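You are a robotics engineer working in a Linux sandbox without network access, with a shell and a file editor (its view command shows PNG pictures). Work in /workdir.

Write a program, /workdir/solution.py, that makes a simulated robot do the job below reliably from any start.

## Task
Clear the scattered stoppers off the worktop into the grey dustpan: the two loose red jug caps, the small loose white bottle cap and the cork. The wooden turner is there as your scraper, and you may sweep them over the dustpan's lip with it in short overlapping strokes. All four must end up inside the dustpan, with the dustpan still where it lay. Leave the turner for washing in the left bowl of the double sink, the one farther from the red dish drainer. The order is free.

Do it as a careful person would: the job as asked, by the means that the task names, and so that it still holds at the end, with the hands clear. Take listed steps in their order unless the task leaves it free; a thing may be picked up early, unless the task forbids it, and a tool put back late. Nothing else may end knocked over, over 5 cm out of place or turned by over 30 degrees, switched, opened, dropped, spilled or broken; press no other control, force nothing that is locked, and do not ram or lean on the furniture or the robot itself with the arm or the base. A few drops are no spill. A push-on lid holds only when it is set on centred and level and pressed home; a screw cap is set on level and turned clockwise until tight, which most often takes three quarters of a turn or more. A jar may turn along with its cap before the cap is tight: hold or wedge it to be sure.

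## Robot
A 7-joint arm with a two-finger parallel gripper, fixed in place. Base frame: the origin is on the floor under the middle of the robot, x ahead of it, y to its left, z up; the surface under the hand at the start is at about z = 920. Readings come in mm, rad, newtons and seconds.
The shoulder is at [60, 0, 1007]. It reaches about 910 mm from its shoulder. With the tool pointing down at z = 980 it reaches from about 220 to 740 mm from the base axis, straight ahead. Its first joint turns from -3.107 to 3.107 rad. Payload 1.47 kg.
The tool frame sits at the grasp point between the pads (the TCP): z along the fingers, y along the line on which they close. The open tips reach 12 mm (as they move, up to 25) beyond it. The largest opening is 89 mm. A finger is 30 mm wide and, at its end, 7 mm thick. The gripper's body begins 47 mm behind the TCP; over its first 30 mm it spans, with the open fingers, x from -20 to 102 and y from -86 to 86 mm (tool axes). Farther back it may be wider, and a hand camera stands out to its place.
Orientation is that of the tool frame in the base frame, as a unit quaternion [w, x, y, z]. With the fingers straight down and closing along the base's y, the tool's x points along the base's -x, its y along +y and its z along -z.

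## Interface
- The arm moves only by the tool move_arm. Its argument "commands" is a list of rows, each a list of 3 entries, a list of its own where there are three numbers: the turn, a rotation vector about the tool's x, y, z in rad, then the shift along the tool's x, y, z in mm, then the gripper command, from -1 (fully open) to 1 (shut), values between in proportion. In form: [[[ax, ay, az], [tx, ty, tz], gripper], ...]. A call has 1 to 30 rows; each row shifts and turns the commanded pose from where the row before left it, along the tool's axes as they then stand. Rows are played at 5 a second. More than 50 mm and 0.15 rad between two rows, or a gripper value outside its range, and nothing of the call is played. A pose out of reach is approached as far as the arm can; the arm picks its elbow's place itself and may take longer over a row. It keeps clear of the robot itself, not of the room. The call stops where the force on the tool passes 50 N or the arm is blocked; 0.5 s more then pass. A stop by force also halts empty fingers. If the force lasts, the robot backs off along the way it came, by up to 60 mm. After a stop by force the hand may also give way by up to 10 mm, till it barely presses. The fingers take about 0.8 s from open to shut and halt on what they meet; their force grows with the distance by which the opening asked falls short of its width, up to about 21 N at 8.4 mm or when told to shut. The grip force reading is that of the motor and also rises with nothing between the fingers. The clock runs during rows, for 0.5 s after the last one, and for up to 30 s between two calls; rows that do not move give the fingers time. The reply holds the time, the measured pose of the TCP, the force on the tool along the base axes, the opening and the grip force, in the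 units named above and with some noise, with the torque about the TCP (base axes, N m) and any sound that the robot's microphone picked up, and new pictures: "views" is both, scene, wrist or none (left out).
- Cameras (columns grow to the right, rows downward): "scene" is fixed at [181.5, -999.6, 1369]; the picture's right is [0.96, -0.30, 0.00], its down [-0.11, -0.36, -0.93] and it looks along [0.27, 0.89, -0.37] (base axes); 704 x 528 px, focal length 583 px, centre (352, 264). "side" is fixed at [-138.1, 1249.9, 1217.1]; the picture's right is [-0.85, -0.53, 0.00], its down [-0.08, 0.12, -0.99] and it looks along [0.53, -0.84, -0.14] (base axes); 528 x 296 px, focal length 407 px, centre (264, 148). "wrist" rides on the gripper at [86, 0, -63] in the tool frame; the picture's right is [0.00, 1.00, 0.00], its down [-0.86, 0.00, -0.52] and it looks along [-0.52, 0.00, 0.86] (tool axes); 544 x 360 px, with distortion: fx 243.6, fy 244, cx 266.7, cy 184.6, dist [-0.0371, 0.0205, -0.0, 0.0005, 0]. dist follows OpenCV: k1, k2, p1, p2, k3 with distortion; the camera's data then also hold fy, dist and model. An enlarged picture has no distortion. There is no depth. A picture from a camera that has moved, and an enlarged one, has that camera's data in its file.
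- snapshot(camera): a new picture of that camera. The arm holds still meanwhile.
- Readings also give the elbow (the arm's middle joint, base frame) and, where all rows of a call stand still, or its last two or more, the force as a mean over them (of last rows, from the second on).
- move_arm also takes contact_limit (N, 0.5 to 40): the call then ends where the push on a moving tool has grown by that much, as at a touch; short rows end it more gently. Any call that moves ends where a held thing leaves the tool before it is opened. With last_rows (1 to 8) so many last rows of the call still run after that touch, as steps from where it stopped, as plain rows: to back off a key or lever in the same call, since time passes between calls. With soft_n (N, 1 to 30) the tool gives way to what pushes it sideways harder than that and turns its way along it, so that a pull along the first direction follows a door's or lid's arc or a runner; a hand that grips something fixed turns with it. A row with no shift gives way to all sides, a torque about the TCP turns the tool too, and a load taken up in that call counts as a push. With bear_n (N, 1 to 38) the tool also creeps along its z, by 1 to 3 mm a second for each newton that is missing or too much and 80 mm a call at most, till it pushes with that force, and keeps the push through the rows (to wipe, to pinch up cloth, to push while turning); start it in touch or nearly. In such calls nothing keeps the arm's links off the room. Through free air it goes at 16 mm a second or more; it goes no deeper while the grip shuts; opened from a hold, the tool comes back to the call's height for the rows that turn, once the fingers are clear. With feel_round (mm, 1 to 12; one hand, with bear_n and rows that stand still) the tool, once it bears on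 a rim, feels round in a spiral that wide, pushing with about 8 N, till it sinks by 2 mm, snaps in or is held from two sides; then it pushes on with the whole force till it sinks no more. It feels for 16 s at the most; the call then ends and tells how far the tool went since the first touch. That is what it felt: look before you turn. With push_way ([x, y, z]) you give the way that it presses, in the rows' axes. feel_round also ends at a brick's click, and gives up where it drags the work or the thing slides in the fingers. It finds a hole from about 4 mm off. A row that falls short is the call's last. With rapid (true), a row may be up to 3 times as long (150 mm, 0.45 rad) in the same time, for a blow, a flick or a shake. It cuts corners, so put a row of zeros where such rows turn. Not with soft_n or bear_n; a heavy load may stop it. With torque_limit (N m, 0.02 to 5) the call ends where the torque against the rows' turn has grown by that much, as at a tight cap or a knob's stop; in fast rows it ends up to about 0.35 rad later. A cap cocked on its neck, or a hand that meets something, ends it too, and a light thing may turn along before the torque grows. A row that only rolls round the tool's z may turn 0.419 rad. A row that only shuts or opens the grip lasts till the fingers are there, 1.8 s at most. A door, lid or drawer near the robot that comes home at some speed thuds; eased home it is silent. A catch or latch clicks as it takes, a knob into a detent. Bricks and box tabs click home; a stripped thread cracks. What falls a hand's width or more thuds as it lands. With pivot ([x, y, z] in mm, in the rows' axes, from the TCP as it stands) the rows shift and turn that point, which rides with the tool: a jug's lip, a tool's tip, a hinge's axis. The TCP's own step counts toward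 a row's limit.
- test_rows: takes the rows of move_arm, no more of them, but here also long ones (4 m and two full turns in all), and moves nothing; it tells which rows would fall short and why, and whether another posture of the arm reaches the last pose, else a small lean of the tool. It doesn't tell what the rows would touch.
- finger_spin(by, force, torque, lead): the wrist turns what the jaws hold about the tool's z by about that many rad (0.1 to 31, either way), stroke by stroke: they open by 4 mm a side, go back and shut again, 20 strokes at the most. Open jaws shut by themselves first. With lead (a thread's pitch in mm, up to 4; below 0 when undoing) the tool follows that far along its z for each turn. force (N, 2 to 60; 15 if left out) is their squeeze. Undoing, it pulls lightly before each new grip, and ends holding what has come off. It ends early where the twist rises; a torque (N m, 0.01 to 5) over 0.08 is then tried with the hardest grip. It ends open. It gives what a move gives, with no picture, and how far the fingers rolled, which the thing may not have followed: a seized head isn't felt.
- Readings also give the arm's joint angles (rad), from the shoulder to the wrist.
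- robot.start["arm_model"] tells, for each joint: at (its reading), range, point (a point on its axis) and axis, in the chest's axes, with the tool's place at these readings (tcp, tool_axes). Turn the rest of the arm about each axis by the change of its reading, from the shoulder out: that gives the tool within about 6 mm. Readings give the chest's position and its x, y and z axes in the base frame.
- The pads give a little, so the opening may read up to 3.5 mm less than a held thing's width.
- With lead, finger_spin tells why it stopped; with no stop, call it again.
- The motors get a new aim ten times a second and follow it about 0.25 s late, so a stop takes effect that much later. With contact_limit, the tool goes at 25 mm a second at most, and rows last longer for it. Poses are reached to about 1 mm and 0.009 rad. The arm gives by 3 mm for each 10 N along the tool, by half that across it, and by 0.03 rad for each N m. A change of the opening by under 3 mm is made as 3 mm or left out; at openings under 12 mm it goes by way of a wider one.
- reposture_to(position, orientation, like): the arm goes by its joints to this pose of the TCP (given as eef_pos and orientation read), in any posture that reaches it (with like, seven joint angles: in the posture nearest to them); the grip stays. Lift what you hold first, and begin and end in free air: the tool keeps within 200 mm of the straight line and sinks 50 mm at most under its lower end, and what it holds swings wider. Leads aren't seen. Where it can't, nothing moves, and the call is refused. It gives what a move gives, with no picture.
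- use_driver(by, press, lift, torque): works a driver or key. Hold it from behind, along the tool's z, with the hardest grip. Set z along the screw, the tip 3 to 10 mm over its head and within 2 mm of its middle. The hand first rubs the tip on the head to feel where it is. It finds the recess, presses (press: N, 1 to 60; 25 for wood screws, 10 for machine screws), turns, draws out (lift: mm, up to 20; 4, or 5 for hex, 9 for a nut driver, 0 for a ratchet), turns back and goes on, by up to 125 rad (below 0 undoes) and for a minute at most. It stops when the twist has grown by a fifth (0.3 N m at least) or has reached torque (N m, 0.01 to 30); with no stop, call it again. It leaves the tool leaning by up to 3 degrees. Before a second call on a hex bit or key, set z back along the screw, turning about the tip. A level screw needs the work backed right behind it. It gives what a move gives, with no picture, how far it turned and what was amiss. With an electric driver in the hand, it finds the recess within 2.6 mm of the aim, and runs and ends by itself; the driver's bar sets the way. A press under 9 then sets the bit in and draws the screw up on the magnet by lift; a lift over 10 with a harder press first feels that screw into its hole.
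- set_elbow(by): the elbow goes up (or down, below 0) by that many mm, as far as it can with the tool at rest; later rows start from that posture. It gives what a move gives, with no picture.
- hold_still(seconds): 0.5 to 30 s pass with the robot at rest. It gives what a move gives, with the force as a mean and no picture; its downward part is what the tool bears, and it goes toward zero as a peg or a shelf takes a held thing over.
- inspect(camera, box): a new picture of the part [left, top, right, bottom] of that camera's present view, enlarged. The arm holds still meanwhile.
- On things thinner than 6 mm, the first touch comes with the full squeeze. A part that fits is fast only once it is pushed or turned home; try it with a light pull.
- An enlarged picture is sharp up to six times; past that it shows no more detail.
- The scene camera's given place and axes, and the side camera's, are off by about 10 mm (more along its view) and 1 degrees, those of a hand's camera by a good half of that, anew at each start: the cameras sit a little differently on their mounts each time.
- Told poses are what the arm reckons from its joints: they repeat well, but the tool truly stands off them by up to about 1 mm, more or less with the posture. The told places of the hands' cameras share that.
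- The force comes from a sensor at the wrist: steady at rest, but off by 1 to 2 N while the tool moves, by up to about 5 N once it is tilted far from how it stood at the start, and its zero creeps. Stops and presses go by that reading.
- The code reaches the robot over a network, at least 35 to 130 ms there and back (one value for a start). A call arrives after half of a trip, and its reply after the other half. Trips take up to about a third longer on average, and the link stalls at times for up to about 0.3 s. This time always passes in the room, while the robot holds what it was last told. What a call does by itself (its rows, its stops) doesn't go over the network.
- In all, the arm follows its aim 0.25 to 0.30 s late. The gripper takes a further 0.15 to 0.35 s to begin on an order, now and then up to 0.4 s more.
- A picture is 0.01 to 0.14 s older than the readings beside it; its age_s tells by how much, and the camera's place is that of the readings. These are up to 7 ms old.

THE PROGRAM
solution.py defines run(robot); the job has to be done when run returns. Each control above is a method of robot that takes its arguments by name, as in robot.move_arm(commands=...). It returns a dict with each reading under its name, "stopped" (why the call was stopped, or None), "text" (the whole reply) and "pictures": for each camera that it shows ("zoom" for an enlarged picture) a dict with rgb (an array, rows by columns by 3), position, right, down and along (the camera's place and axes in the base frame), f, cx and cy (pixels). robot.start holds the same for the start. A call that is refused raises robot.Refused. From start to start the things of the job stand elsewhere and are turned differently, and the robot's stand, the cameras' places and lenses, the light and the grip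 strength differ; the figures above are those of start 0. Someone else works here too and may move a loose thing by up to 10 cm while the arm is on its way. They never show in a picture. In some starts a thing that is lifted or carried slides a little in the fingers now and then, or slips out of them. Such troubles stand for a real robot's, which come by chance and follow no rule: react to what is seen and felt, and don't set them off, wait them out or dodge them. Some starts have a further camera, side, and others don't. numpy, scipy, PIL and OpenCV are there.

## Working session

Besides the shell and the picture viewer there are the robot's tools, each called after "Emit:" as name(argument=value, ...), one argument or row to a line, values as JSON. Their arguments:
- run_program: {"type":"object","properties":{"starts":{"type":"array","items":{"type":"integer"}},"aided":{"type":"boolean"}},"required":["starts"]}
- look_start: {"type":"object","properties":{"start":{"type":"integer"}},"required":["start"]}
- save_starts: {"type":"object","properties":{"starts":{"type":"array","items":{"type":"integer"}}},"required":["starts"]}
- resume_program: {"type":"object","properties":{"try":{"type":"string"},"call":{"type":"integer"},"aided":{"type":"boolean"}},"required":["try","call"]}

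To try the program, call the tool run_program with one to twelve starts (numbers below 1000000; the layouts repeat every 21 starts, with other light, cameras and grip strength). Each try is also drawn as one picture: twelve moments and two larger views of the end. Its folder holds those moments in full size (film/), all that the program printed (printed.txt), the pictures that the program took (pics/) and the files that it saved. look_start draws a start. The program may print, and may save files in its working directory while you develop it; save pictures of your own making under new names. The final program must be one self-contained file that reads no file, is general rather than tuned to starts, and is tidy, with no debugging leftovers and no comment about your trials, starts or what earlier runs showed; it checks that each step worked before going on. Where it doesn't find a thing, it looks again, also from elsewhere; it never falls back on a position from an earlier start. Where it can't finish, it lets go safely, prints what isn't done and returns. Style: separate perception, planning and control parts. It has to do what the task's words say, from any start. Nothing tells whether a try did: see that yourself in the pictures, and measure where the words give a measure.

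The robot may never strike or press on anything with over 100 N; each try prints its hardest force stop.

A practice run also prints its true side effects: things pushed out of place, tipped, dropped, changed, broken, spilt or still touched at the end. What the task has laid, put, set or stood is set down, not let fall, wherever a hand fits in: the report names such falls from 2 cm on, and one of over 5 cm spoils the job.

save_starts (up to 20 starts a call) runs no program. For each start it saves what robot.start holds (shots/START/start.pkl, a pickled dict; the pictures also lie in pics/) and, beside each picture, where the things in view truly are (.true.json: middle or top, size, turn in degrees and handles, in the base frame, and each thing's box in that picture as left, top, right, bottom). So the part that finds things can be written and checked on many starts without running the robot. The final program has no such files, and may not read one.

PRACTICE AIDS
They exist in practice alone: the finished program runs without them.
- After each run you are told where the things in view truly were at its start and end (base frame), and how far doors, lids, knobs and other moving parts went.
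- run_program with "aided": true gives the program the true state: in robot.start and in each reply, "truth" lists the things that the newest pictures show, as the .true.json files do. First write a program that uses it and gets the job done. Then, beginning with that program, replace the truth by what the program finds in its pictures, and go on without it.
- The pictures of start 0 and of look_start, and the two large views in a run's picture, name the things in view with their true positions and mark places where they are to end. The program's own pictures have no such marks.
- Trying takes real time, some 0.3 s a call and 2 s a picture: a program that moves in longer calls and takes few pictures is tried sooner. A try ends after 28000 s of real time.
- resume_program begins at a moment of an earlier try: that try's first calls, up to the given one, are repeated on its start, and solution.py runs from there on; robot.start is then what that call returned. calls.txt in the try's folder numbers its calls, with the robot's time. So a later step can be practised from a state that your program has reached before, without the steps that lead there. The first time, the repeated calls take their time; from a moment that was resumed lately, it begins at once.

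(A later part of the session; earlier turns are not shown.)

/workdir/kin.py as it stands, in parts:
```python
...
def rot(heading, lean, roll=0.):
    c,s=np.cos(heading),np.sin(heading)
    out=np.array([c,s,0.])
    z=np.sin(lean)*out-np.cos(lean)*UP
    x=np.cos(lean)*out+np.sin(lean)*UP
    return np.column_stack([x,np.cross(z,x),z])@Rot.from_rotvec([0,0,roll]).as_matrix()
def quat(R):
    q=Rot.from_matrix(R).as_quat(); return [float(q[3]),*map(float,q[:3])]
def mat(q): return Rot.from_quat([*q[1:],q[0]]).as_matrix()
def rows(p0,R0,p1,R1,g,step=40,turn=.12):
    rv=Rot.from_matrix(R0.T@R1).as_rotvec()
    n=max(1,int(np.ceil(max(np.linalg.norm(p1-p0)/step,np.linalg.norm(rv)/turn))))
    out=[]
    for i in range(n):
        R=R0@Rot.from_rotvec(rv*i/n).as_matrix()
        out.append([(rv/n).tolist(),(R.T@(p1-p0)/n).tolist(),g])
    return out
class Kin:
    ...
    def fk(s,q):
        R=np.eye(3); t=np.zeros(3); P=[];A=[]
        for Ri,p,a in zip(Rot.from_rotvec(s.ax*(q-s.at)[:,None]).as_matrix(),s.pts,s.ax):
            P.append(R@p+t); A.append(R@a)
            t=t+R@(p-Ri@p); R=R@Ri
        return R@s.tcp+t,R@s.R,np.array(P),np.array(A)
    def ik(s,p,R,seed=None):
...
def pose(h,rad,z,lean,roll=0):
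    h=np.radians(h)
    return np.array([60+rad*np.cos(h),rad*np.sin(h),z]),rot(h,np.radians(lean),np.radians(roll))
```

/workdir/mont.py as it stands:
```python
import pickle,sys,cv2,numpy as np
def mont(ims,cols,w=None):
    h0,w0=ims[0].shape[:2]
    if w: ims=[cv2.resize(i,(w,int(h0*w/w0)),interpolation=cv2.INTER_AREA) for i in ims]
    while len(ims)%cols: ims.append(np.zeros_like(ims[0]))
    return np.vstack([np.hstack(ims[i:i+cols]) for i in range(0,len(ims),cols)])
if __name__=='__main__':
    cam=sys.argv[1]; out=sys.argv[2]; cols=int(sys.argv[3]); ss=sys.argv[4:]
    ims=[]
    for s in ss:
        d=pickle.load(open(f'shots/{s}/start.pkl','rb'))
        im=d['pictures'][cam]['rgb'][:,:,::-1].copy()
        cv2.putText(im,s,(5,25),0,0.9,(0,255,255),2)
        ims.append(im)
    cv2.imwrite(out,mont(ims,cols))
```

Emit:
run_program(
  starts=[11,12,13,14,15,16,17,18,19,20],
  aided=true,
)

```text
start 11: the program ran to its end; ended at 50 s after 33 calls; force stops 0; side effects: none; picture: runs/008_start11/film.png
truly, at the start (base frame, mm): lid middle [523.0, -99.0, 927.0], turned -135.0 degrees; dustpan middle [834.0, 126.0, 952.0], turned 53.0 degrees; lid middle [552.0, -226.0, 927.0], turned -135.0 degrees; lid middle [431.0, -163.0, 928.0], turned -135.0 degrees; bottle cork middle [680.0, -351.0, 935.0], turned 50.0 degrees; wooden turner middle [396.0, -429.0, 923.0], turned -152.0 degrees; left sink bowl top [257.0, -651.0, 705.0], turned -135.0 degrees
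truly, at the end (base frame, mm): lid middle [523.0, -99.0, 927.0], turned -135.0 degrees; dustpan middle [834.0, 126.0, 952.0], turned 53.0 degrees; lid middle [552.0, -226.0, 927.0], turned -135.0 degrees; lid middle [431.0, -163.0, 928.0], turned -135.0 degrees; bottle cork middle [680.0, -351.0, 935.0], turned 50.0 degrees; wooden turner middle [396.0, -429.0, 923.0], turned -152.0 degrees; left sink bowl top [257.0, -651.0, 705.0], turned -135.0 degrees
truly, parts that move: tap spout turns from 0 (shut) to 80 (open) degrees: 0 at the start, 0 to 0 on the way, 0 at the end; cutlery cupboard right drawer slides from 0 (shut) to 420 (open) mm: 0 at the start, 0 to 0 on the way, 0 at the end; spray bottle trigger turns from 0 (shut) to 20 (open) degrees: -0 at the start, -0 to -0 on the way, -0 at the end

start 12: the program crashed; ended at 17 s after 16 calls; force stops 0; side effects: none; picture: runs/008_start12/film.png
truly, at the start (base frame, mm): lid middle [390.0, 250.0, 927.0], turned -90.0 degrees; dustpan middle [450.0, 533.0, 952.0], turned 124.0 degrees; lid middle [500.0, 180.0, 927.0], turned -90.0 degrees; lid middle [370.0, 140.0, 928.0], turned -90.0 degrees; bottle cork middle [681.0, 320.0, 935.0], turned -28.0 degrees; wooden turner middle [391.0, -29.0, 923.0], turned -97.0 degrees; left sink bowl top [593.0, -329.0, 705.0], turned -90.0 degrees; dish liquid bottle middle [683.0, -58.0, 1044.0], turned -172.0 degrees
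truly, at the end (base frame, mm): lid middle [390.0, 250.0, 927.0], turned -90.0 degrees; dustpan middle [450.0, 533.0, 952.0], turned 124.0 degrees; lid middle [500.0, 180.0, 927.0], turned -90.0 degrees; lid middle [370.0, 140.0, 928.0], turned -90.0 degrees; bottle cork middle [681.0, 320.0, 935.0], turned -28.0 degrees; wooden turner middle [391.0, -29.0, 923.0], turned -97.0 degrees; left sink bowl top [593.0, -329.0, 705.0], turned -90.0 degrees
Traceback (most recent call last):
  File "solution.py", line 88, in run
    swing(*pose(h,480,1280,40)); snap('s%d'%h)
    ~~~~~^^^^^^^^^^^^^^^^^^^^^^
  File "solution.py", line 71, in swing
    r=robot.reposture_to(position=a.tolist(),orientation=quat(b),like=q.tolist())
Refused: it found no way there; nothing moved

start 13: the program ran to its end; ended at 55 s after 34 calls; force stops 0; side effects: none; picture: runs/008_start13/film.png
truly, at the start (base frame, mm): lid middle [170.0, 453.0, 927.0], turned -45.0 degrees; dustpan middle [-29.0, 705.0, 952.0], turned -46.0 degrees; lid middle [297.0, 481.0, 927.0], turned -45.0 degrees; lid middle [233.0, 361.0, 928.0], turned -45.0 degrees; bottle cork middle [413.0, 546.0, 935.0], turned 37.0 degrees; wooden turner middle [423.0, 275.0, 923.0], turned -50.0 degrees; left sink bowl top [722.0, 187.0, 705.0], turned -45.0 degrees
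truly, at the end (base frame, mm): lid middle [170.0, 453.0, 927.0], turned -45.0 degrees; dustpan middle [-29.0, 705.0, 952.0], turned -46.0 degrees; lid middle [297.0, 481.0, 927.0], turned -45.0 degrees; lid middle [233.0, 361.0, 928.0], turned -45.0 degrees; bottle cork middle [413.0, 546.0, 935.0], turned 37.0 degrees; wooden turner middle [423.0, 275.0, 923.0], turned -50.0 degrees; left sink bowl top [722.0, 187.0, 705.0], turned -45.0 degrees; dish liquid bottle middle [698.0, 538.0, 1044.0], turned -146.0 degrees
truly, parts that move: tap spout turns from 0 (shut) to 80 (open) degrees: 0 at the start, 0 to 0 on the way, 0 at the end

start 14: the program ran to its end; ended at 47 s after 33 calls; force stops 0; side effects: none; picture: runs/008_start14/film.png
truly, at the start (base frame, mm): lid middle [170.0, 453.0, 927.0], turned -45.0 degrees; dustpan middle [96.0, 688.0, 952.0], turned 39.0 degrees; lid middle [297.0, 481.0, 927.0], turned -45.0 degrees; lid middle [233.0, 361.0, 928.0], turned -45.0 degrees; bottle cork middle [221.0, 568.0, 935.0], turned -87.0 degrees; wooden turner middle [439.0, 316.0, 923.0], turned 127.0 degrees; left sink bowl top [722.0, 187.0, 705.0], turned -45.0 degrees
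truly, at the end (base frame, mm): lid middle [170.0, 453.0, 927.0], turned -45.0 degrees; dustpan middle [96.0, 688.0, 952.0], turned 39.0 degrees; lid middle [297.0, 481.0, 927.0], turned -45.0 degrees; lid middle [233.0, 361.0, 928.0], turned -45.0 degrees; bottle cork middle [221.0, 568.0, 935.0], turned -87.0 degrees; wooden turner middle [439.0, 316.0, 923.0], turned 127.0 degrees; left sink bowl top [722.0, 187.0, 705.0], turned -45.0 degrees
truly, parts that move: tap spout turns from 0 (shut) to 80 (open) degrees: 0 at the start, 0 to 0 on the way, 0 at the end

start 15: the program ran to its end; ended at 49 s after 33 calls; force stops 0; side effects: none; picture: runs/008_start15/film.png
truly, at the start (base frame, mm): lid middle [170.0, 453.0, 927.0], turned -45.0 degrees; dustpan middle [-13.0, 765.0, 952.0], turned 36.0 degrees; lid middle [297.0, 481.0, 927.0], turned -45.0 degrees; lid middle [233.0, 361.0, 928.0], turned -45.0 degrees; bottle cork middle [239.0, 603.0, 935.0], turned 40.0 degrees; wooden turner middle [479.0, 433.0, 923.0], turned -128.0 degrees; left sink bowl top [722.0, 187.0, 705.0], turned -45.0 degrees
truly, at the end (base frame, mm): lid middle [170.0, 453.0, 927.0], turned -45.0 degrees; dustpan middle [-13.0, 765.0, 952.0], turned 36.0 degrees; lid middle [297.0, 481.0, 927.0], turned -45.0 degrees; lid middle [233.0, 361.0, 928.0], turned -45.0 degrees; bottle cork middle [239.0, 603.0, 935.0], turned 40.0 degrees; wooden turner middle [479.0, 433.0, 923.0], turned -128.0 degrees; left sink bowl top [722.0, 187.0, 705.0], turned -45.0 degrees; dish liquid bottle middle [681.0, 503.0, 1044.0], turned 92.0 degrees
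truly, parts that move: tap spout turns from 0 (shut) to 80 (open) degrees: 0 at the start, 0 to 0 on the way, 0 at the end

start 16: the program ran to its end; ended at 50 s after 34 calls; force stops 0; side effects: none; picture: runs/008_start16/film.png
truly, at the start (base frame, mm): lid middle [170.0, 453.0, 927.0], turned -45.0 degrees; dustpan middle [13.0, 683.0, 952.0], turned -98.0 degrees; lid middle [297.0, 481.0, 927.0], turned -45.0 degrees; lid middle [233.0, 361.0, 928.0], turned -45.0 degrees; bottle cork middle [266.0, 405.0, 935.0], turned 21.0 degrees; wooden turner middle [516.0, 375.0, 923.0], turned -76.0 degrees; left sink bowl top [722.0, 187.0, 705.0], turned -45.0 degrees
truly, at the end (base frame, mm): lid middle [170.0, 453.0, 927.0], turned -45.0 degrees; dustpan middle [13.0, 683.0, 952.0], turned -98.0 degrees; lid middle [297.0, 481.0, 927.0], turned -45.0 degrees; lid middle [233.0, 361.0, 928.0], turned -45.0 degrees; bottle cork middle [266.0, 405.0, 935.0], turned 21.0 degrees; wooden turner middle [516.0, 375.0, 923.0], turned -76.0 degrees; left sink bowl top [722.0, 187.0, 705.0], turned -45.0 degrees
truly, parts that move: tap spout turns from 0 (shut) to 80 (open) degrees: 0 at the start, 0 to 0 on the way, 0 at the end; cutlery cupboard right drawer slides from 0 (shut) to 420 (open) mm: 0 at the start, 0 to 0 on the way, 0 at the end

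start 17: the program ran to its end; ended at 49 s after 33 calls; force stops 0; side effects: none; picture: runs/008_start17/film.png
truly, at the start (base frame, mm): lid middle [594.0, -28.0, 927.0], turned -135.0 degrees; dustpan middle [801.0, 157.0, 952.0], turned 164.0 degrees; lid middle [622.0, -156.0, 927.0], turned -135.0 degrees; lid middle [502.0, -92.0, 928.0], turned -135.0 degrees; bottle cork middle [740.0, -267.0, 935.0], turned -145.0 degrees; wooden turner middle [402.0, -219.0, 923.0], turned -97.0 degrees; left sink bowl top [328.0, -581.0, 705.0], turned -135.0 degrees
truly, at the end (base frame, mm): lid middle [594.0, -28.0, 927.0], turned -135.0 degrees; dustpan middle [801.0, 157.0, 952.0], turned 164.0 degrees; lid middle [622.0, -156.0, 927.0], turned -135.0 degrees; lid middle [502.0, -92.0, 928.0], turned -135.0 degrees; bottle cork middle [740.0, -267.0, 935.0], turned -145.0 degrees; wooden turner middle [402.0, -219.0, 923.0], turned -97.0 degrees; left sink bowl top [328.0, -581.0, 705.0], turned -135.0 degrees; dish liquid bottle middle [649.0, -472.0, 1044.0], turned -18.0 degrees
truly, parts that move: tap spout turns from 0 (shut) to 80 (open) degrees: 0 at the start, 0 to 0 on the way, 0 at the end; cutlery cupboard right drawer slides from 0 (shut) to 420 (open) mm: 0 at the start, 0 to 0 on the way, 0 at the end

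start 18: the program crashed; ended at 8 s after 5 calls; force stops 0; side effects: none; picture: runs/008_start18/film.png
truly, at the start (base frame, mm): lid middle [390.0, 250.0, 927.0], turned -90.0 degrees; dustpan middle [440.0, 506.0, 952.0], turned -122.0 degrees; lid middle [500.0, 180.0, 927.0], turned -90.0 degrees; lid middle [370.0, 140.0, 928.0], turned -90.0 degrees; bottle cork middle [668.0, 378.0, 935.0], turned 26.0 degrees; wooden turner middle [443.0, -50.0, 923.0], turned -64.0 degrees; left sink bowl top [592.0, -329.0, 705.0], turned -90.0 degrees
truly, at the end (base frame, mm): lid middle [390.0, 250.0, 927.0], turned -90.0 degrees; dustpan middle [440.0, 506.0, 952.0], turned -122.0 degrees; lid middle [500.0, 180.0, 927.0], turned -90.0 degrees; lid middle [370.0, 140.0, 928.0], turned -90.0 degrees; bottle cork middle [668.0, 378.0, 935.0], turned 26.0 degrees; wooden turner middle [443.0, -50.0, 923.0], turned -64.0 degrees
Traceback (most recent call last):
  File "solution.py", line 88, in run
    swing(*pose(h,480,1280,40)); snap('s%d'%h)
    ~~~~~^^^^^^^^^^^^^^^^^^^^^^
  File "solution.py", line 71, in swing
    r=robot.reposture_to(position=a.tolist(),orientation=quat(b),like=q.tolist())
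Refused: it found no way there; nothing moved

start 19: the program crashed; ended at 6 s after 4 calls; force stops 0; side effects: none; picture: runs/008_start19/film.png
truly, at the start (base frame, mm): lid middle [440.0, 250.0, 927.0], turned -90.0 degrees; dustpan middle [465.0, 643.0, 952.0], turned -79.0 degrees; lid middle [550.0, 180.0, 927.0], turned -90.0 degrees; lid middle [420.0, 140.0, 928.0], turned -90.0 degrees; bottle cork middle [662.0, 275.0, 935.0], turned 34.0 degrees; wooden turner middle [491.0, -24.0, 923.0], turned -120.0 degrees; left sink bowl top [642.0, -329.0, 705.0], turned -90.0 degrees
truly, at the end (base frame, mm): lid middle [440.0, 250.0, 927.0], turned -90.0 degrees; dustpan middle [465.0, 643.0, 952.0], turned -79.0 degrees; lid middle [550.0, 180.0, 927.0], turned -90.0 degrees; lid middle [420.0, 140.0, 928.0], turned -90.0 degrees; bottle cork middle [662.0, 275.0, 935.0], turned 34.0 degrees; wooden turner middle [491.0, -24.0, 923.0], turned -120.0 degrees; left sink bowl top [642.0, -329.0, 705.0], turned -90.0 degrees
Traceback (most recent call last):
  File "solution.py", line 88, in run
    swing(*pose(h,480,1280,40)); snap('s%d'%h)
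    ~~~~~^^^^^^^^^^^^^^^^^^^^^^
  File "solution.py", line 71, in swing
    r=robot.reposture_to(position=a.tolist(),orientation=quat(b),like=q.tolist())
Refused: it found no way there; nothing moved

start 20: the program ran to its end; ended at 50 s after 33 calls; force stops 0; side effects: none; picture: runs/008_start20/film.png
truly, at the start (base frame, mm): lid middle [523.0, -99.0, 927.0], turned -135.0 degrees; dustpan middle [780.0, 76.0, 952.0], turned 119.0 degrees; lid middle [552.0, -226.0, 927.0], turned -135.0 degrees; lid middle [431.0, -163.0, 928.0], turned -135.0 degrees; bottle cork middle [530.0, -168.0, 935.0], turned 60.0 degrees; wooden turner middle [312.0, -325.0, 923.0], turned -131.0 degrees; left sink bowl top [257.0, -651.0, 705.0], turned -135.0 degrees
truly, at the end (base frame, mm): lid middle [523.0, -99.0, 927.0], turned -135.0 degrees; dustpan middle [780.0, 76.0, 952.0], turned 119.0 degrees; lid middle [552.0, -226.0, 927.0], turned -135.0 degrees; lid middle [431.0, -163.0, 928.0], turned -135.0 degrees; bottle cork middle [530.0, -168.0, 935.0], turned 60.0 degrees; wooden turner middle [312.0, -325.0, 923.0], turned -131.0 degrees; left sink bowl top [257.0, -651.0, 705.0], turned -135.0 degrees; dish liquid bottle middle [646.0, -443.0, 1044.0], turned -76.0 degrees
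truly, parts that move: tap spout turns from 0 (shut) to 80 (open) degrees: 0 at the start, 0 to 0 on the way, 0 at the end; cutlery cupboard right drawer slides from 0 (shut) to 420 (open) mm: 0 at the start, 0 to 0 on the way, 0 at the end
```

```bash
cd /workdir; cat > per.py <<'E'
import numpy as np, cv2, pickle, glob, time
from scipy.spatial.transform import Rotation as Rot
from scipy.optimize import least_squares
from scipy import ndimage
TOP=920.
class View:
    def __init__(s,pic,mount=np.zeros(6)):
        s.rgb=np.ascontiguousarray(pic['rgb'])
        s.told_p=np.array(pic['position'],float)
        s.told_R=Rot.from_matrix(np.column_stack([pic['right'],pic['down'],pic['along']])).as_matrix()
        s.K=np.array([[pic['f'],0,pic['cx']],[0,pic.get('fy',pic['f']),pic['cy']],[0,0,1.]])
        s.dist=np.array(pic.get('dist',np.zeros(5)),float)
        s.set_mount(mount)
    def set_mount(s,m):
        s.R=s.told_R@Rot.from_rotvec(m[:3]).as_matrix(); s.p=s.told_p+s.told_R@m[3:6]
    def project(s,P):
        c=(np.asarray(P,float)-s.p)@s.R
        z=np.maximum(c[...,2],1e-3)
        x,y=np.clip(c[...,0]/z,-3,3),np.clip(c[...,1]/z,-3,3)
        k1,k2,p1,p2,k3=s.dist; r2=x*x+y*y; g=1+r2*(k1+r2*(k2+r2*k3))
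        return np.stack([s.K[0,0]*(x*g+2*p1*x*y+p2*(r2+2*x*x))+s.K[0,2], s.K[1,1]*(y*g+p1*(r2+2*y*y)+2*p2*x*y)+s.K[1,2]],-1)
    def normal(s,uv):
        n=cv2.undistortPoints(np.asarray(uv,float).reshape(-1,1,2),s.K,s.dist).reshape(-1,2)
        return np.c_[n,np.ones(len(n))]
    def cast(s,n,z):
        d=n@s.R.T
        return s.p+d*((z-s.p[2])/d[:,2])[:,None]
    def hit(s,uv,z): return s.cast(s.normal(uv),z)
def load():
    D={}
    for f in sorted(glob.glob('runs/00[678]_start*/log.pkl')):
        D[int(f.split('start')[1].split('/')[0])]=f
    return dict(sorted(D.items()))
def get(f):
    L=pickle.load(open(f,'rb'))
    V={k:View(r['pictures']['wrist']) for k,r in L.items() if k!='T'}
    return V,L['T']
def clear_mask(shape):
    m=np.full(shape[:2],255,np.uint8)
    cv2.fillPoly(m,[np.array([[138,250],[166,250],[180,295],[160,360],[66,360],[100,305]]),np.array([[362,250],[392,250],[428,300],[470,360],[372,360],[350,295]])],0)
    return m
def calibrate(views,free_top=False):
    sift=cv2.SIFT_create(1500,contrastThreshold=0.015)
    F=[]
    for v in views:
        g=cv2.cvtColor(v.rgb,cv2.COLOR_RGB2GRAY)
        k,d=sift.detectAndCompute(g,clear_mask(g.shape))
        n=v.normal([x.pt for x in k]); F.append((n,d,v.cast(n,TOP)[:,:2]))
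    pairs=[]
    bf=cv2.BFMatcher()
    for i in range(len(views)):
        for j in range(i):
            near=(np.linalg.norm(F[i][2][:,None]-F[j][2][None],axis=2)<30).astype(np.uint8)
            if near.any(1).sum()<30: continue
            m=[x[0] for x in bf.knnMatch(F[i][1],F[j][1],2,mask=near) if len(x)==2 and x[0].distance<min(.7*x[1].distance,250)]
            if len(m)<12: continue
            a=np.array([x.queryIdx for x in m]); b=np.array([x.trainIdx for x in m])
            _,ok=cv2.estimateAffine2D(F[i][2][a],F[j][2][b],ransacReprojThreshold=1.5)
            ok=ok.ravel()>0
            if ok.sum()>=12: pairs.append((i,j,F[i][0][a[ok]][:60],F[j][0][b[ok]][:60]))
    def res(x):
        for v in views: v.set_mount(x)
        r=[(views[i].cast(a,TOP+x[6])-views[j].cast(b,TOP+x[6]))[:,:2].ravel() for i,j,a,b in pairs]
        return np.concatenate(r+[x[:3]/.01,x[3:6]/5,x[6:]/(5 if free_top else .01)])
    o=least_squares(res,np.zeros(7),loss='soft_l1',x_scale=[.01]*3+[5]*4)
    r=res(o.x)
    return o.x,len(pairs),len(r)//2,np.median(np.abs(r))
def ortho(v,x0,y0,w,h,res,z):
    X,Y=np.meshgrid(x0+res*np.arange(w),y0-res*np.arange(h))
    uv=v.project(np.dstack([X,Y,np.full_like(X,z)])).astype(np.float32)
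    im=cv2.remap(v.rgb,uv,None,cv2.INTER_LINEAR)
    ok=cv2.remap(clear_mask(v.rgb.shape),uv,None,cv2.INTER_LINEAR)>250
    return im,ok
E
python3 - <<'E'
from per import *
np.set_printoptions(precision=2,suppress=True,linewidth=170)
M={}
for s,f in load().items():
    V,T=get(f); t=time.time()
    x,np_,n,r=calibrate(list(V.values()),True); t=time.time()-t
    y,*_=calibrate([v for k,v in V.items() if k[0]=='s' and k!='sink'])
    x,np_,n,r=calibrate(list(V.values()),False)
    M[s]=x
    errs=[]
    for k,o in T.items():
        if k.startswith('lid45'):
            for n_,v in V.items():
                c=np.array(o['centre'])+[0,0,7]
                im,ok=ortho(v,c[0]-40,c[1]+40,81,81,1,934)
                if not ok.all() or np.linalg.norm((v.p-c)[:2])>120: continue
                im=im.astype(float); red=im[...,0]-im[...,1]; m=red>red.max()*.55
                yy,xx=np.nonzero(m); errs.append([xx.mean()-40,40-yy.mean()])
    print(s,np.degrees(x[:3]),x[3:6],'| survey only',np.degrees(y[:3]),y[3:6],np_,n,round(r,2),round(t,1),np.mean(errs,0))
pickle.dump(M,open('mounts.pkl','wb'))
E
```

```text
0 [ 0.33 -0.48  0.39] [ 2.84 -6.72 -4.48] | survey only [ 0.3  -0.47  0.41] [ 2.85 -6.95 -4.31] 51 2436 0.36 5.3 [1.28 0.87]
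1 [0.   0.37 0.04] [-3.3  -3.63  1.56] | survey only [0.   0.36 0.04] [-3.19 -3.58  1.73] 47 2317 0.24 4.8 [ 0.28 -0.53]
2 [ 0.11 -0.02 -0.1 ] [ 4.37 -0.06  0.67] | survey only [ 0.04 -0.01 -0.08] [ 4.35 -0.74  1.04] 49 2355 0.56 5.3 [0.12 0.71]
3 [ 0.52 -0.14  0.28] [  3.1   -3.15 -14.01] | survey only [ 0.49 -0.18  0.28] [  3.58  -3.38 -14.09] 41 2082 0.34 4.2 [-1.28 -1.02]
4 [ 0.18  0.57 -0.57] [5.81 0.7  2.37] | survey only [ 0.18  0.57 -0.56] [5.94 0.77 2.25] 47 2154 0.38 6.2 [-0.13 -0.48]
5 [-0.08 -0.21 -0.07] [-3.28 -1.   -3.21] | survey only [-0.05 -0.2  -0.07] [-3.37 -0.77 -3.52] 46 2364 0.29 6.9 [ 0.79 -0.86]
7 [ 0.54 -0.67  0.12] [-2.29  3.43  0.98] | survey only [ 0.5  -0.68  0.13] [-2.06  2.98  0.97] 44 2032 0.42 5.5 [-1.13 -1.78]
10 [-0.37 -0.27  0.42] [ 4.98  5.99 -0.38] | survey only [-0.44 -0.28  0.42] [ 5.1   5.44 -0.41] 44 1795 0.34 6.8 [ 0.01 -1.16]
11 [ 0.2  -0.18 -0.63] [-0.84 -6.93 -6.83] | survey only [ 0.21 -0.2  -0.64] [-0.71 -6.88 -7.12] 39 2032 0.34 4.6 [ 0.44 -0.7 ]
13 [-0.15 -0.2  -0.09] [-0.56 -3.49 -4.03] | survey only [-0.16 -0.23 -0.08] [-0.12 -3.56 -4.24] 46 1874 0.36 7.2 [-2.55  0.06]
14 [ 0.23 -0.41 -0.02] [ 7.29  2.88 -5.79] | survey only [ 0.22 -0.43 -0.06] [ 7.16  2.62 -5.95] 45 2047 0.29 5.8 [0.79 1.31]
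15 [0.06 0.05 0.18] [ 4.85 -1.53 10.88] | survey only [0.13 0.08 0.18] [ 4.49 -0.92 10.71] 42 1942 0.38 6.7 [0.46 0.83]
16 [-0.24 -0.03  0.29] [-0.87 -0.96  5.28] | survey only [-0.11 -0.03  0.28] [-0.97  0.27  5.05] 42 2137 0.46 5.5 [1.65 0.95]
17 [-0.15 -0.09  0.24] [-5.3  -3.02  1.75] | survey only [-0.22 -0.1   0.25] [-5.12 -3.61  1.83] 39 1691 0.4 5.6 [-0.06  0.8 ]
20 [ 0.77 -0.06 -0.1 ] [-1.64  1.89 -0.2 ] | survey only [ 0.8  -0.08 -0.04] [-1.06  2.53 -0.01] 41 1948 0.45 7.4 [0.44 1.84]
```

```bash
cd /workdir; cat >> per.py <<'E'
def getc(s):
    V,T=get(load()[s]); m=pickle.load(open('mounts.pkl','rb'))[s]
    for v in V.values(): v.set_mount(m)
    return V,T
def survey(V): return [v for k,v in V.items() if k[0]=='s' and k not in('sink','s110')]
E
python3 - <<'E'
from per import *
from mont import mont
import warnings; warnings.simplefilter('ignore')
ims=[]
for s in [0,3,7,10]:
    V,T=getc(s)
    S=[ortho(v,-300,1000,470,660,3,920) for v in survey(V)]
    A=np.array([np.where(ok[...,None],im,np.nan) for im,ok in S])
    # darkest view
    L=np.nan_to_num(A.sum(-1),nan=1e4); i=L.argmin(0)
    dark=np.take_along_axis(A,i[None,...,None],0)[0]
    med=np.nanmedian(A,0)
    ims.append(np.nan_to_num(med).astype(np.uint8)[:,:,::-1])
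cv2.imwrite('v/a.png',mont(ims,4))
E
```

```text
(no output)
```

View /workdir/v/a.png

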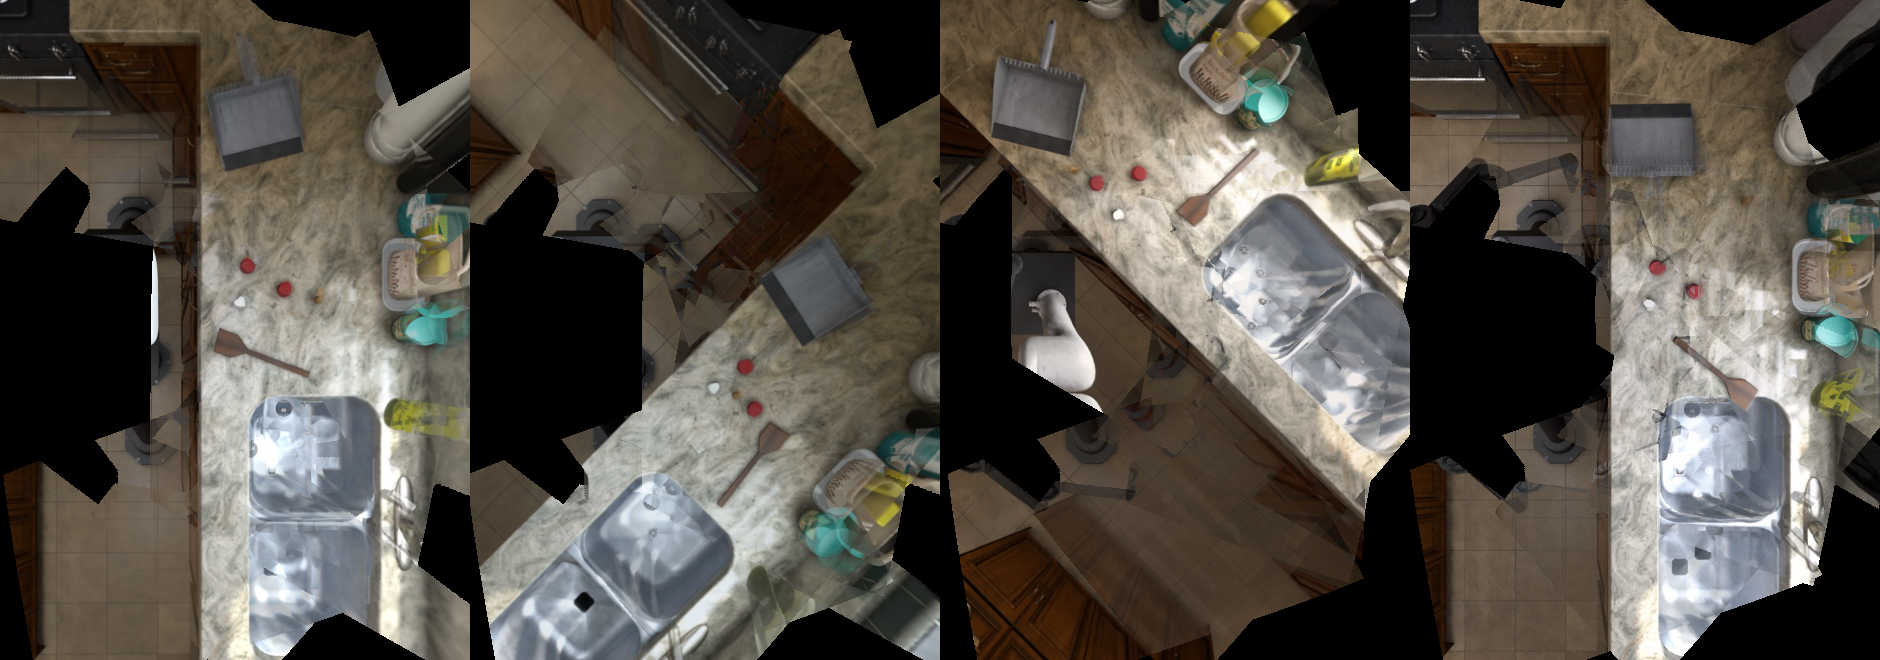

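```bash
cd /workdir; cat kin.py > solution.py; cat >> solution.py <<'E'
def run(robot):
    import sys; sys.stdout=open("out.txt","w",buffering=1)
    np.set_printoptions(precision=3,suppress=True,linewidth=150)
    log={'start':robot.start}
    r=robot.start; K=Kin(r)
    def swing(p,R):
        nonlocal r
        q0=np.array(r['joint angles']); q1=K.ik(p,R)
        n=int(np.ceil(np.abs(q1-q0).max()/1.2))
        for i in range(1,n+1):
            q=q0+(q1-q0)*i/n
            a,b=K.fk(q)[:2]
            r=robot.reposture_to(position=a.tolist(),orientation=quat(b),like=q.tolist())
    def go(p,R,g=-1,step=40,**k):
        nonlocal r
        r=robot.move_arm(commands=rows(np.array(r['eef_pos']),mat(r['orientation']),p,R,g,step),**k)
        print('rows',r['t'],np.array(r['eef_pos']),r['force'],r['gripper_width'],r['grasp_force'],r['stopped'])
    def zoom(name,cam,P,half):
        c=robot.start['pictures'][cam]; d=np.array(P)-c['position']; z=d@c['along']
        u=c['cx']+c['f']*(d@c['right'])/z; v=c['cy']+c['f']*(d@c['down'])/z; h=half*c['f']/z
        x=robot.inspect(camera=cam,box=[int(u-h),int(v-h),int(u+h),int(v+h)]); x['pose']=r; log[name]=x
    c=robot.start['pictures']['scene']['position']
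    P=np.array([480,0,1000.]); a=np.arctan2(*(P-c)[1::-1])
    swing(*pose(0,480,1250,30))
    go(P+[0,0,100],rot(0,0)); go(P,rot(a-np.pi/2,0)); zoom('h1','scene',P+[0,0,110],140)
    go(P,rot(a,0)); zoom('h2','scene',P+[0,0,110],140)
    go(P,rot(a,0),g=0);go(P,rot(a,0),g=0); zoom('h3','scene',P+[0,0,110],140)
    P=np.array([540,30,1000.])
    for g in (-1,-.5,0,.3,.6,1):
        go(P*[1,1,0]+[0,0,955],rot(0,0),g=g); go(P*[1,1,0]+[0,0,955],rot(0,0),g=g)
        go(P*[1,1,0]+[0,0,925],rot(0,0),g=g,step=2,contact_limit=4)
        x=robot.hold_still(seconds=.5); print('  still',x['eef_pos'],x['force'])
        if g==0: print(r['text'])
    go(P,rot(0,0)); go(*pose(0,480,1200,30))
    swing(*pose(58,480,1200,30))
    for i,a in enumerate([(58,600,1120,35),(48,600,1120,35,-20),(68,600,1120,35,20),(58,720,1120,35),(58,480,1060,45)]):
        go(*pose(*a),views='wrist'); log['p%d'%i]=r
    go(*pose(58,480,1200,30))
    swing(*pose(-33,480,1200,30))
    for i,a in enumerate([(-33,560,1150,35),(-33,650,1050,30),(-42,620,1100,30),(-24,600,1100,30),(-10,480,1120,20)]):
        go(*pose(*a),views='wrist'); log['k%d'%i]=r
    pickle.dump(log,open('log.pkl','wb'))
E
```

```text
(no output)
```

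Emit:
run_program(
  starts=[0],
)

```text
start 0: the program ran to its end; ended at 81 s after 50 calls; force stops 0; side effects: none; picture: runs/009_start0/film.png
truly, at the start (base frame, mm): lid middle [440.0, 200.0, 927.0], turned -90.0 degrees; dustpan middle [450.0, 680.0, 952.0], turned -76.0 degrees; lid middle [550.0, 130.0, 927.0], turned -90.0 degrees; lid middle [420.0, 90.0, 928.0], turned -90.0 degrees; bottle cork middle [650.0, 100.0, 935.0], turned -175.0 degrees; wooden turner middle [486.0, -73.0, 923.0], turned 69.0 degrees; left sink bowl top [643.0, -379.0, 705.0], turned -90.0 degrees
truly, at the end (base frame, mm): lid middle [440.0, 200.0, 927.0], turned -90.0 degrees; dustpan middle [450.0, 680.0, 952.0], turned -76.0 degrees; lid middle [550.0, 130.0, 927.0], turned -90.0 degrees; lid middle [420.0, 90.0, 928.0], turned -90.0 degrees; bottle cork middle [650.0, 100.0, 935.0], turned -175.0 degrees; wooden turner middle [486.0, -73.0, 923.0], turned 69.0 degrees; left sink bowl top [643.0, -379.0, 705.0], turned -90.0 degrees; dish liquid bottle middle [873.0, -237.0, 1044.0], turned -107.0 degrees; lid middle [915.0, 12.0, 982.0], turned -90.0 degrees; dish paste tub middle [915.0, 12.0, 952.0], turned -90.0 degrees; cutlery cupboard right drawer middle [519.0, 186.0, 765.0], slid to 0.0 (shut 0.0, open 420.0)
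truly, parts that move: cutlery cupboard right drawer slides from 0 (shut) to 420 (open) mm: 0 at the start, 0 to 0 on the way, 0 at the end; cutlery cupboard left drawer slides from 0 (shut) to 420 (open) mm: 0 at the start, 0 to 0 on the way, 0 at the end; tap spout turns from 0 (shut) to 80 (open) degrees: 0 at the start, 0 to 0 on the way, 0 at the end; tap lever turns from 0 (shut) to 28 (open) degrees: 0 at the start, 0 to 0 on the way, 0 at the end
```

```bash
cd /workdir; sed -n 1,48p runs/009_start0/out.txt | grep -v "955\|954\|956" | cut -c1-200; python3 - <<'E'
from per import *
from kin import mat
from mont import mont
L=pickle.load(open('runs/009_start0/log.pkl','rb'))
ims=[]
for k,ax in (('h1',0),('h2',1),('h3',1)):
    v=View(L[k]['pictures']['zoom']); r=L[k]['pose']; R=mat(r['orientation']); p=np.array(r['eef_pos'])
    a,z=np.meshgrid(np.arange(-130,130,.5),np.arange(-270,40,.5))
    P=p+a[...,None]*R[:,ax]+z[...,None]*R[:,2]
    im=cv2.remap(v.rgb,v.project(P).astype(np.float32),None,cv2.INTER_LINEAR)
    im=(255*(im/255.)**.6).astype(np.uint8)[:,:,::-1].copy()
    for t in range(-100,101,50): cv2.line(im,((t+130)*2,0),((t+130)*2,620),(0,255,0),1); cv2.putText(im,str(t),((t+130)*2+2,612),0,.45,(0,255,255),1)
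    for t in range(-250,1,50): cv2.line(im,(0,(t+270)*2),(520,(t+270)*2),(0,255,0),1); cv2.putText(im,str(t),(2,(t+270)*2-2),0,.45,(0,255,255),1)
    ims.append(im)
cv2.imwrite('v/a.png',mont(ims,3))
E
```

```text
rows 5.7 [ 479.4   -0.2 1099.6] [-0.1, 0.0, 0.1] 88.8 0.0 None
rows 7.0 [ 480.5   -0.1 1000.2] [-0.3, 0.3, -0.1] 88.8 0.2 None
rows 10.5 [480.1  -0.5 999.9] [0.0, 0.1, 0.0] 88.8 0.1 None
rows 12.0 [480.3   0.5 999.7] [-0.2, 0.0, -0.1] 44.1 0.0 None
rows 12.9 [ 480.2   -0.6 1000. ] [-0.1, 0.2, 0.2] 44.1 0.1 None
rows 20.1 [539.4  30.2 932.6] [-0.5, -0.8, 1.4] 88.8 0.2 stopped in row 14: the force on the tool changed by as much as was asked; the commanded pose now lies on the row's line, as far along as the to
  still [539.4, 30.3, 932.7] [-0.2, -0.6, 1.1]
rows 26.2 [540.5  30.3 939.4] [-0.4, 0.3, 0.9] 66.9 0.2 stopped in row 11: the force on the tool changed by as much as was asked; the commanded pose now lies on the row's line, as far along as the too
  still [540.5, 30.3, 939.5] [-0.3, 0.4, 0.6]
rows 31.9 [540.2  30.1 943.4] [0.1, -0.1, 0.6] 44.7 0.0 stopped in row 9: the force on the tool changed by as much as was asked; the commanded pose now lies on the row's line, as far along as the tool
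  still [540.2, 30.1, 943.4] [0.0, -0.4, 0.4]
t: 31.9
eef_pos: [540.2, 30.1, 943.4]
orientation: [0.001, 1.0, 0.001, 0.0]
force: [0.1, -0.1, 0.6]
ft_torque: [0.0, 0.04, 0.0]
gripper_width: 44.7
grasp_force: 0.0
joint angles: [0.082, 0.061, -0.019, 2.039, 0.0, 1.042, 0.061]
elbow: [130.0, 5.1, 1295.8]
joints allow a turn about the tool's z of: [2.967, -3.142]
chest position: [-0.1, 0.0, 1007.0]
chest axes: [[1.0, 0.0, 0.0], [0.0, 1.0, 0.0], [0.0, 0.0, 1.0]]
stopped in row 9: the force on the tool changed by as much as was asked; the commanded pose now lies on the row's line, as far along as the tool got
rows 37.2 [540.3  29.7 944.6] [0.2, 0.0, 0.5] 30.9 0.0 stopped in row 7: the force on the tool changed by as much as was asked; the commanded pose now lies on the row's line, as far along as the tool 
  still [540.1, 29.7, 944.6] [-0.1, 0.1, 0.1]
rows 42.7 [539.8  29.7 945.2] [-0.6, 0.1, 0.7] 17.7 0.1 stopped in row 8: the force on the tool changed by as much as was asked; the commanded pose now lies on the row's line, as far along as the tool
  still [539.9, 29.7, 945.2] [-0.1, 0.2, 0.3]
rows 48.3 [539.8  30.  944.2] [-0.3, 0.1, 0.6] 0.0 17.3 stopped in row 8: the force on the tool changed by as much as was asked; the commanded pose now lies on the row's line, as far along as the tool
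  still [539.8, 30.0, 944.2] [0.0, 0.1, 0.1]
rows 51.0 [ 539.5   29.7 1000.4] [0.0, 0.1, -0.3] 88.5 0.1 None
rows 52.8 [ 540.3    0.4 1199.5] [0.0, 0.3, -0.4] 88.5 0.1 None
rows 57.1 [ 378.9  508.3 1119.6] [-0.5, 0.0, -0.2] 88.5 0.0 None
rows 58.5 [ 461.4  445.3 1120.6] [-0.8, -0.5, -0.5] 88.5 0.0 None
rows 61.1 [ 285.5  557.  1119.6] [-0.3, -0.1, -0.2] 88.5 0.1 None
rows 63.6 [ 440.7  610.7 1119.9] [-0.4, 0.2, -0.1] 88.5 0.1 None
```

View /workdir/v/a.png

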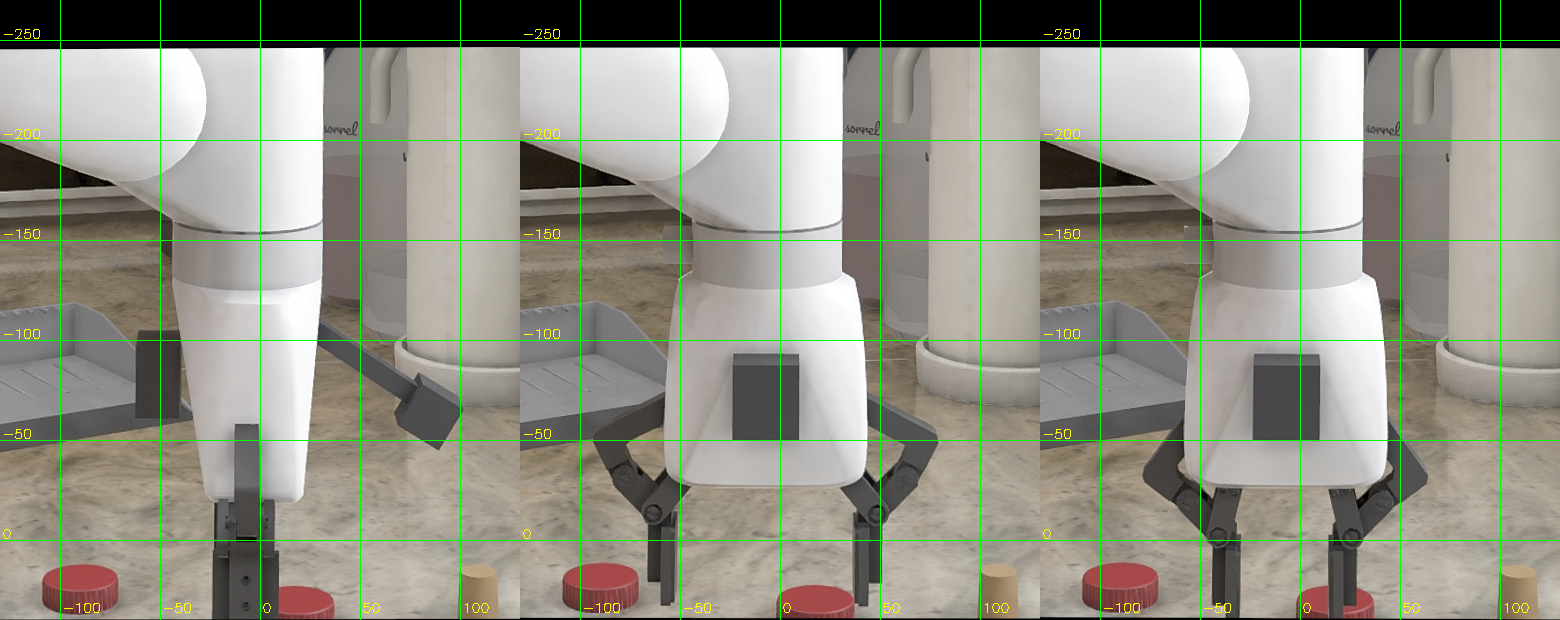

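```bash
cd /workdir; cat > tools.py <<'E'
from per import *
from mont import mont
def local(v,c,yaw,z,ax,ay,res=.5,grid=50,gam=1.):
    a,b=np.meshgrid(np.arange(ax[0],ax[1],res),np.arange(ay[1],ay[0],-res))
    co,si=np.cos(yaw),np.sin(yaw)
    P=np.dstack([c[0]+co*a-si*b,c[1]+si*a+co*b,np.full_like(a,z)])
    im=cv2.remap(v.rgb,v.project(P).astype(np.float32),None,cv2.INTER_CUBIC)
    im=(255*(im/255.)**gam).astype(np.uint8)[:,:,::-1].copy()
    if grid:
        for t in range(int(np.ceil(ax[0]/grid))*grid,ax[1],grid):
            u=int((t-ax[0])/res); im[::4,u]=(0,255,0); cv2.putText(im,str(t),(u+2,im.shape[0]-4),0,.4,(0,255,255),1)
        for t in range(int(np.ceil(ay[0]/grid))*grid,ay[1],grid):
            u=min(int((ay[1]-t)/res),im.shape[0]-1); im[u,::4]=(0,255,0); cv2.putText(im,str(t),(2,u-2),0,.4,(0,255,255),1)
    return im
E
python3 - <<'E'
from tools import *
L=pickle.load(open('runs/009_start0/log.pkl','rb'))
m=pickle.load(open('mounts.pkl','rb'))[0]
V={k:View(r['pictures']['wrist'],m) for k,r in L.items() if k[0] in 'pk'}
c=np.array([450,680.]); yaw=np.radians(-76)
ims=[]
for k,z in (('p0',920),('p3',920),('p3',975),('p1',975)):
    v=V[k]; d=v.p[:2]-c; print(k,np.round([d@[np.cos(yaw),np.sin(yaw)],d@[-np.sin(yaw),np.cos(yaw)],v.p[2]-920],1))
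    ims.append(local(v,c,yaw,z,(-200,200),(-140,140),gam=.7))
cv2.imwrite('v/a.png',mont(ims,2))
E
```

```text
p0 [121.5 -78.4 305.4]
p3 [ 37.8   6.3 305.8]
p3 [ 37.8   6.3 305.8]
p1 [183.2 -31.1 303.9]
```

View /workdir/v/a.png

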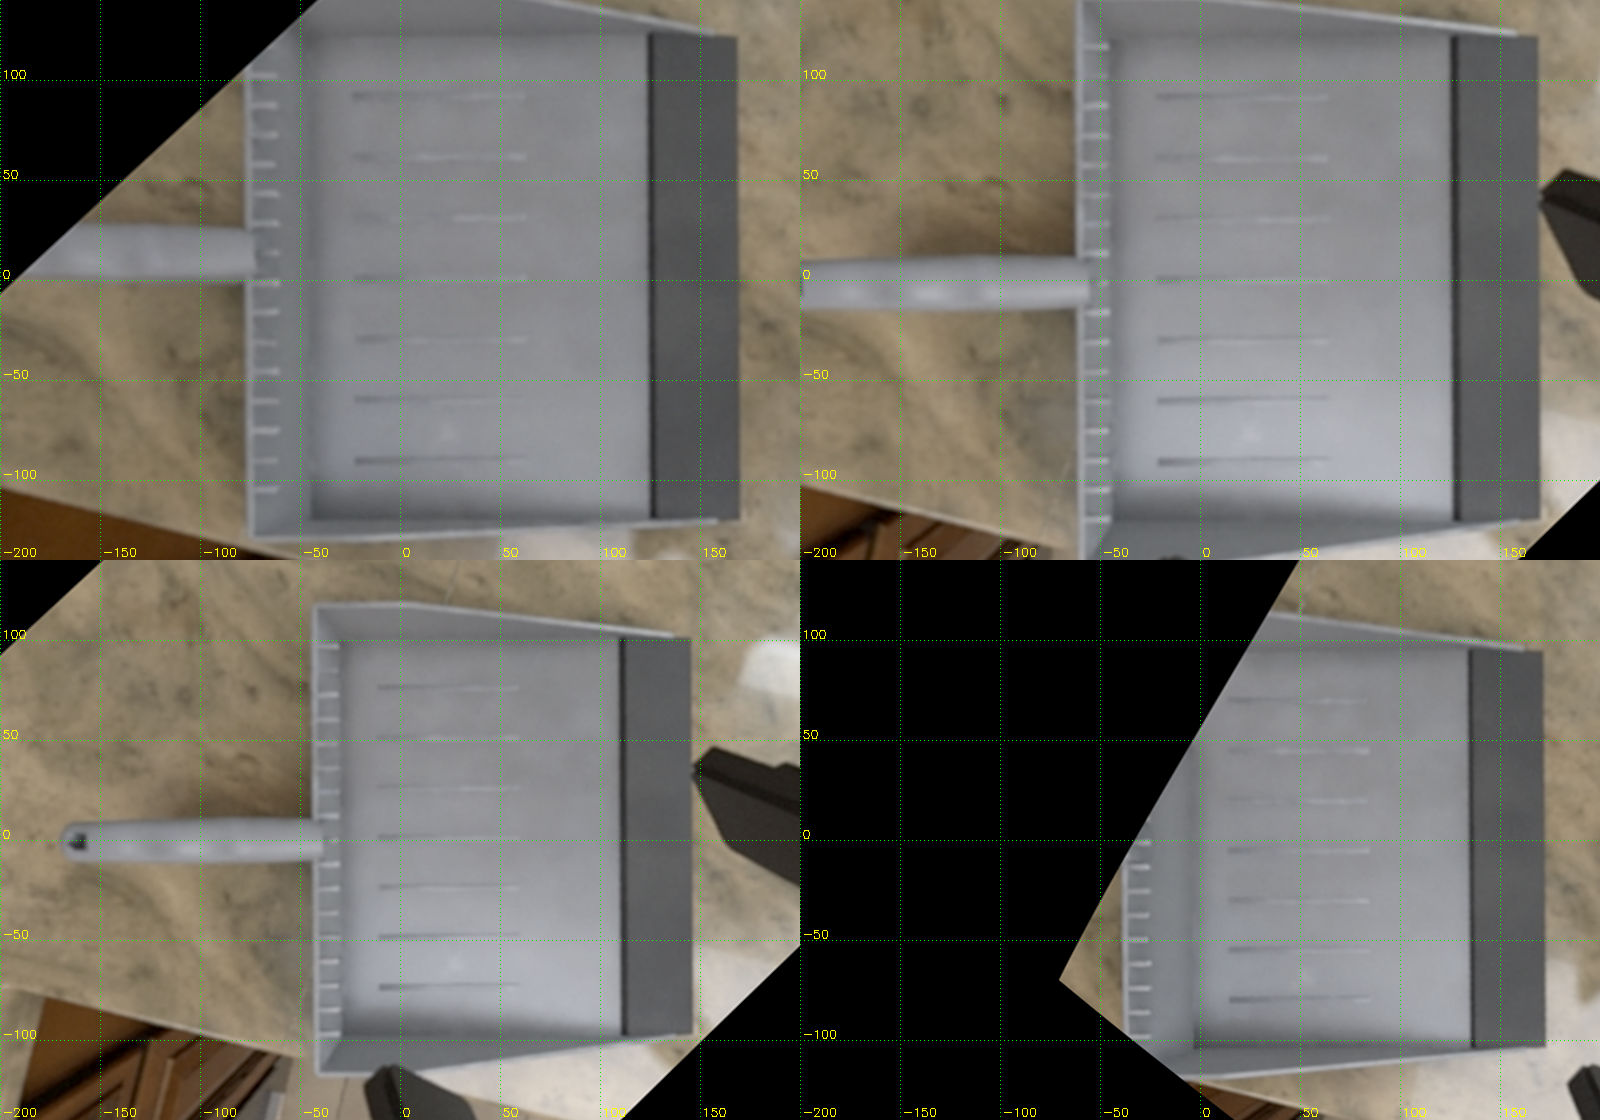

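```bash
cd /workdir; python3 - <<'E'
from tools import *
L=pickle.load(open('runs/009_start0/log.pkl','rb'))
m=pickle.load(open('mounts.pkl','rb'))[0]
V={k:View(r['pictures']['wrist'],m) for k,r in L.items() if k[0] in 'pk'}
W,T=getc(0)
a=local(W['woode'],[486,-73],np.radians(69+90),926,(-160,160),(-50,50),res=.2,grid=20)
b=local(W['s-40'],[643,-379],0,920,(-240,240),(-620,260),res=1.25)
b=cv2.rotate(b,cv2.ROTATE_90_CLOCKWISE) if 0 else b
c=local(V['k0'],[643,-379],0,920,(-240,240),(-240,260),res=.8)
d=local(V['k1'],[643,-379],0,712,(-240,240),(-240,260),res=.8)
H=max(i.shape[0] for i in (b,c,d))
row=np.hstack([np.pad(i,((0,H-i.shape[0]),(0,0),(0,0))) for i in (b,c,d)])
row=np.pad(row,((0,0),(0,1600-row.shape[1]),(0,0)))
cv2.imwrite('v/a.png',np.vstack([a,row]))
for k in ('k0','k1'): print(V[k].p-[643,-379,920])
E
```

```text
[-81.07788994  49.23282444 337.5345155 ]
[  2.0835155   -2.86543276 231.36926093]
```

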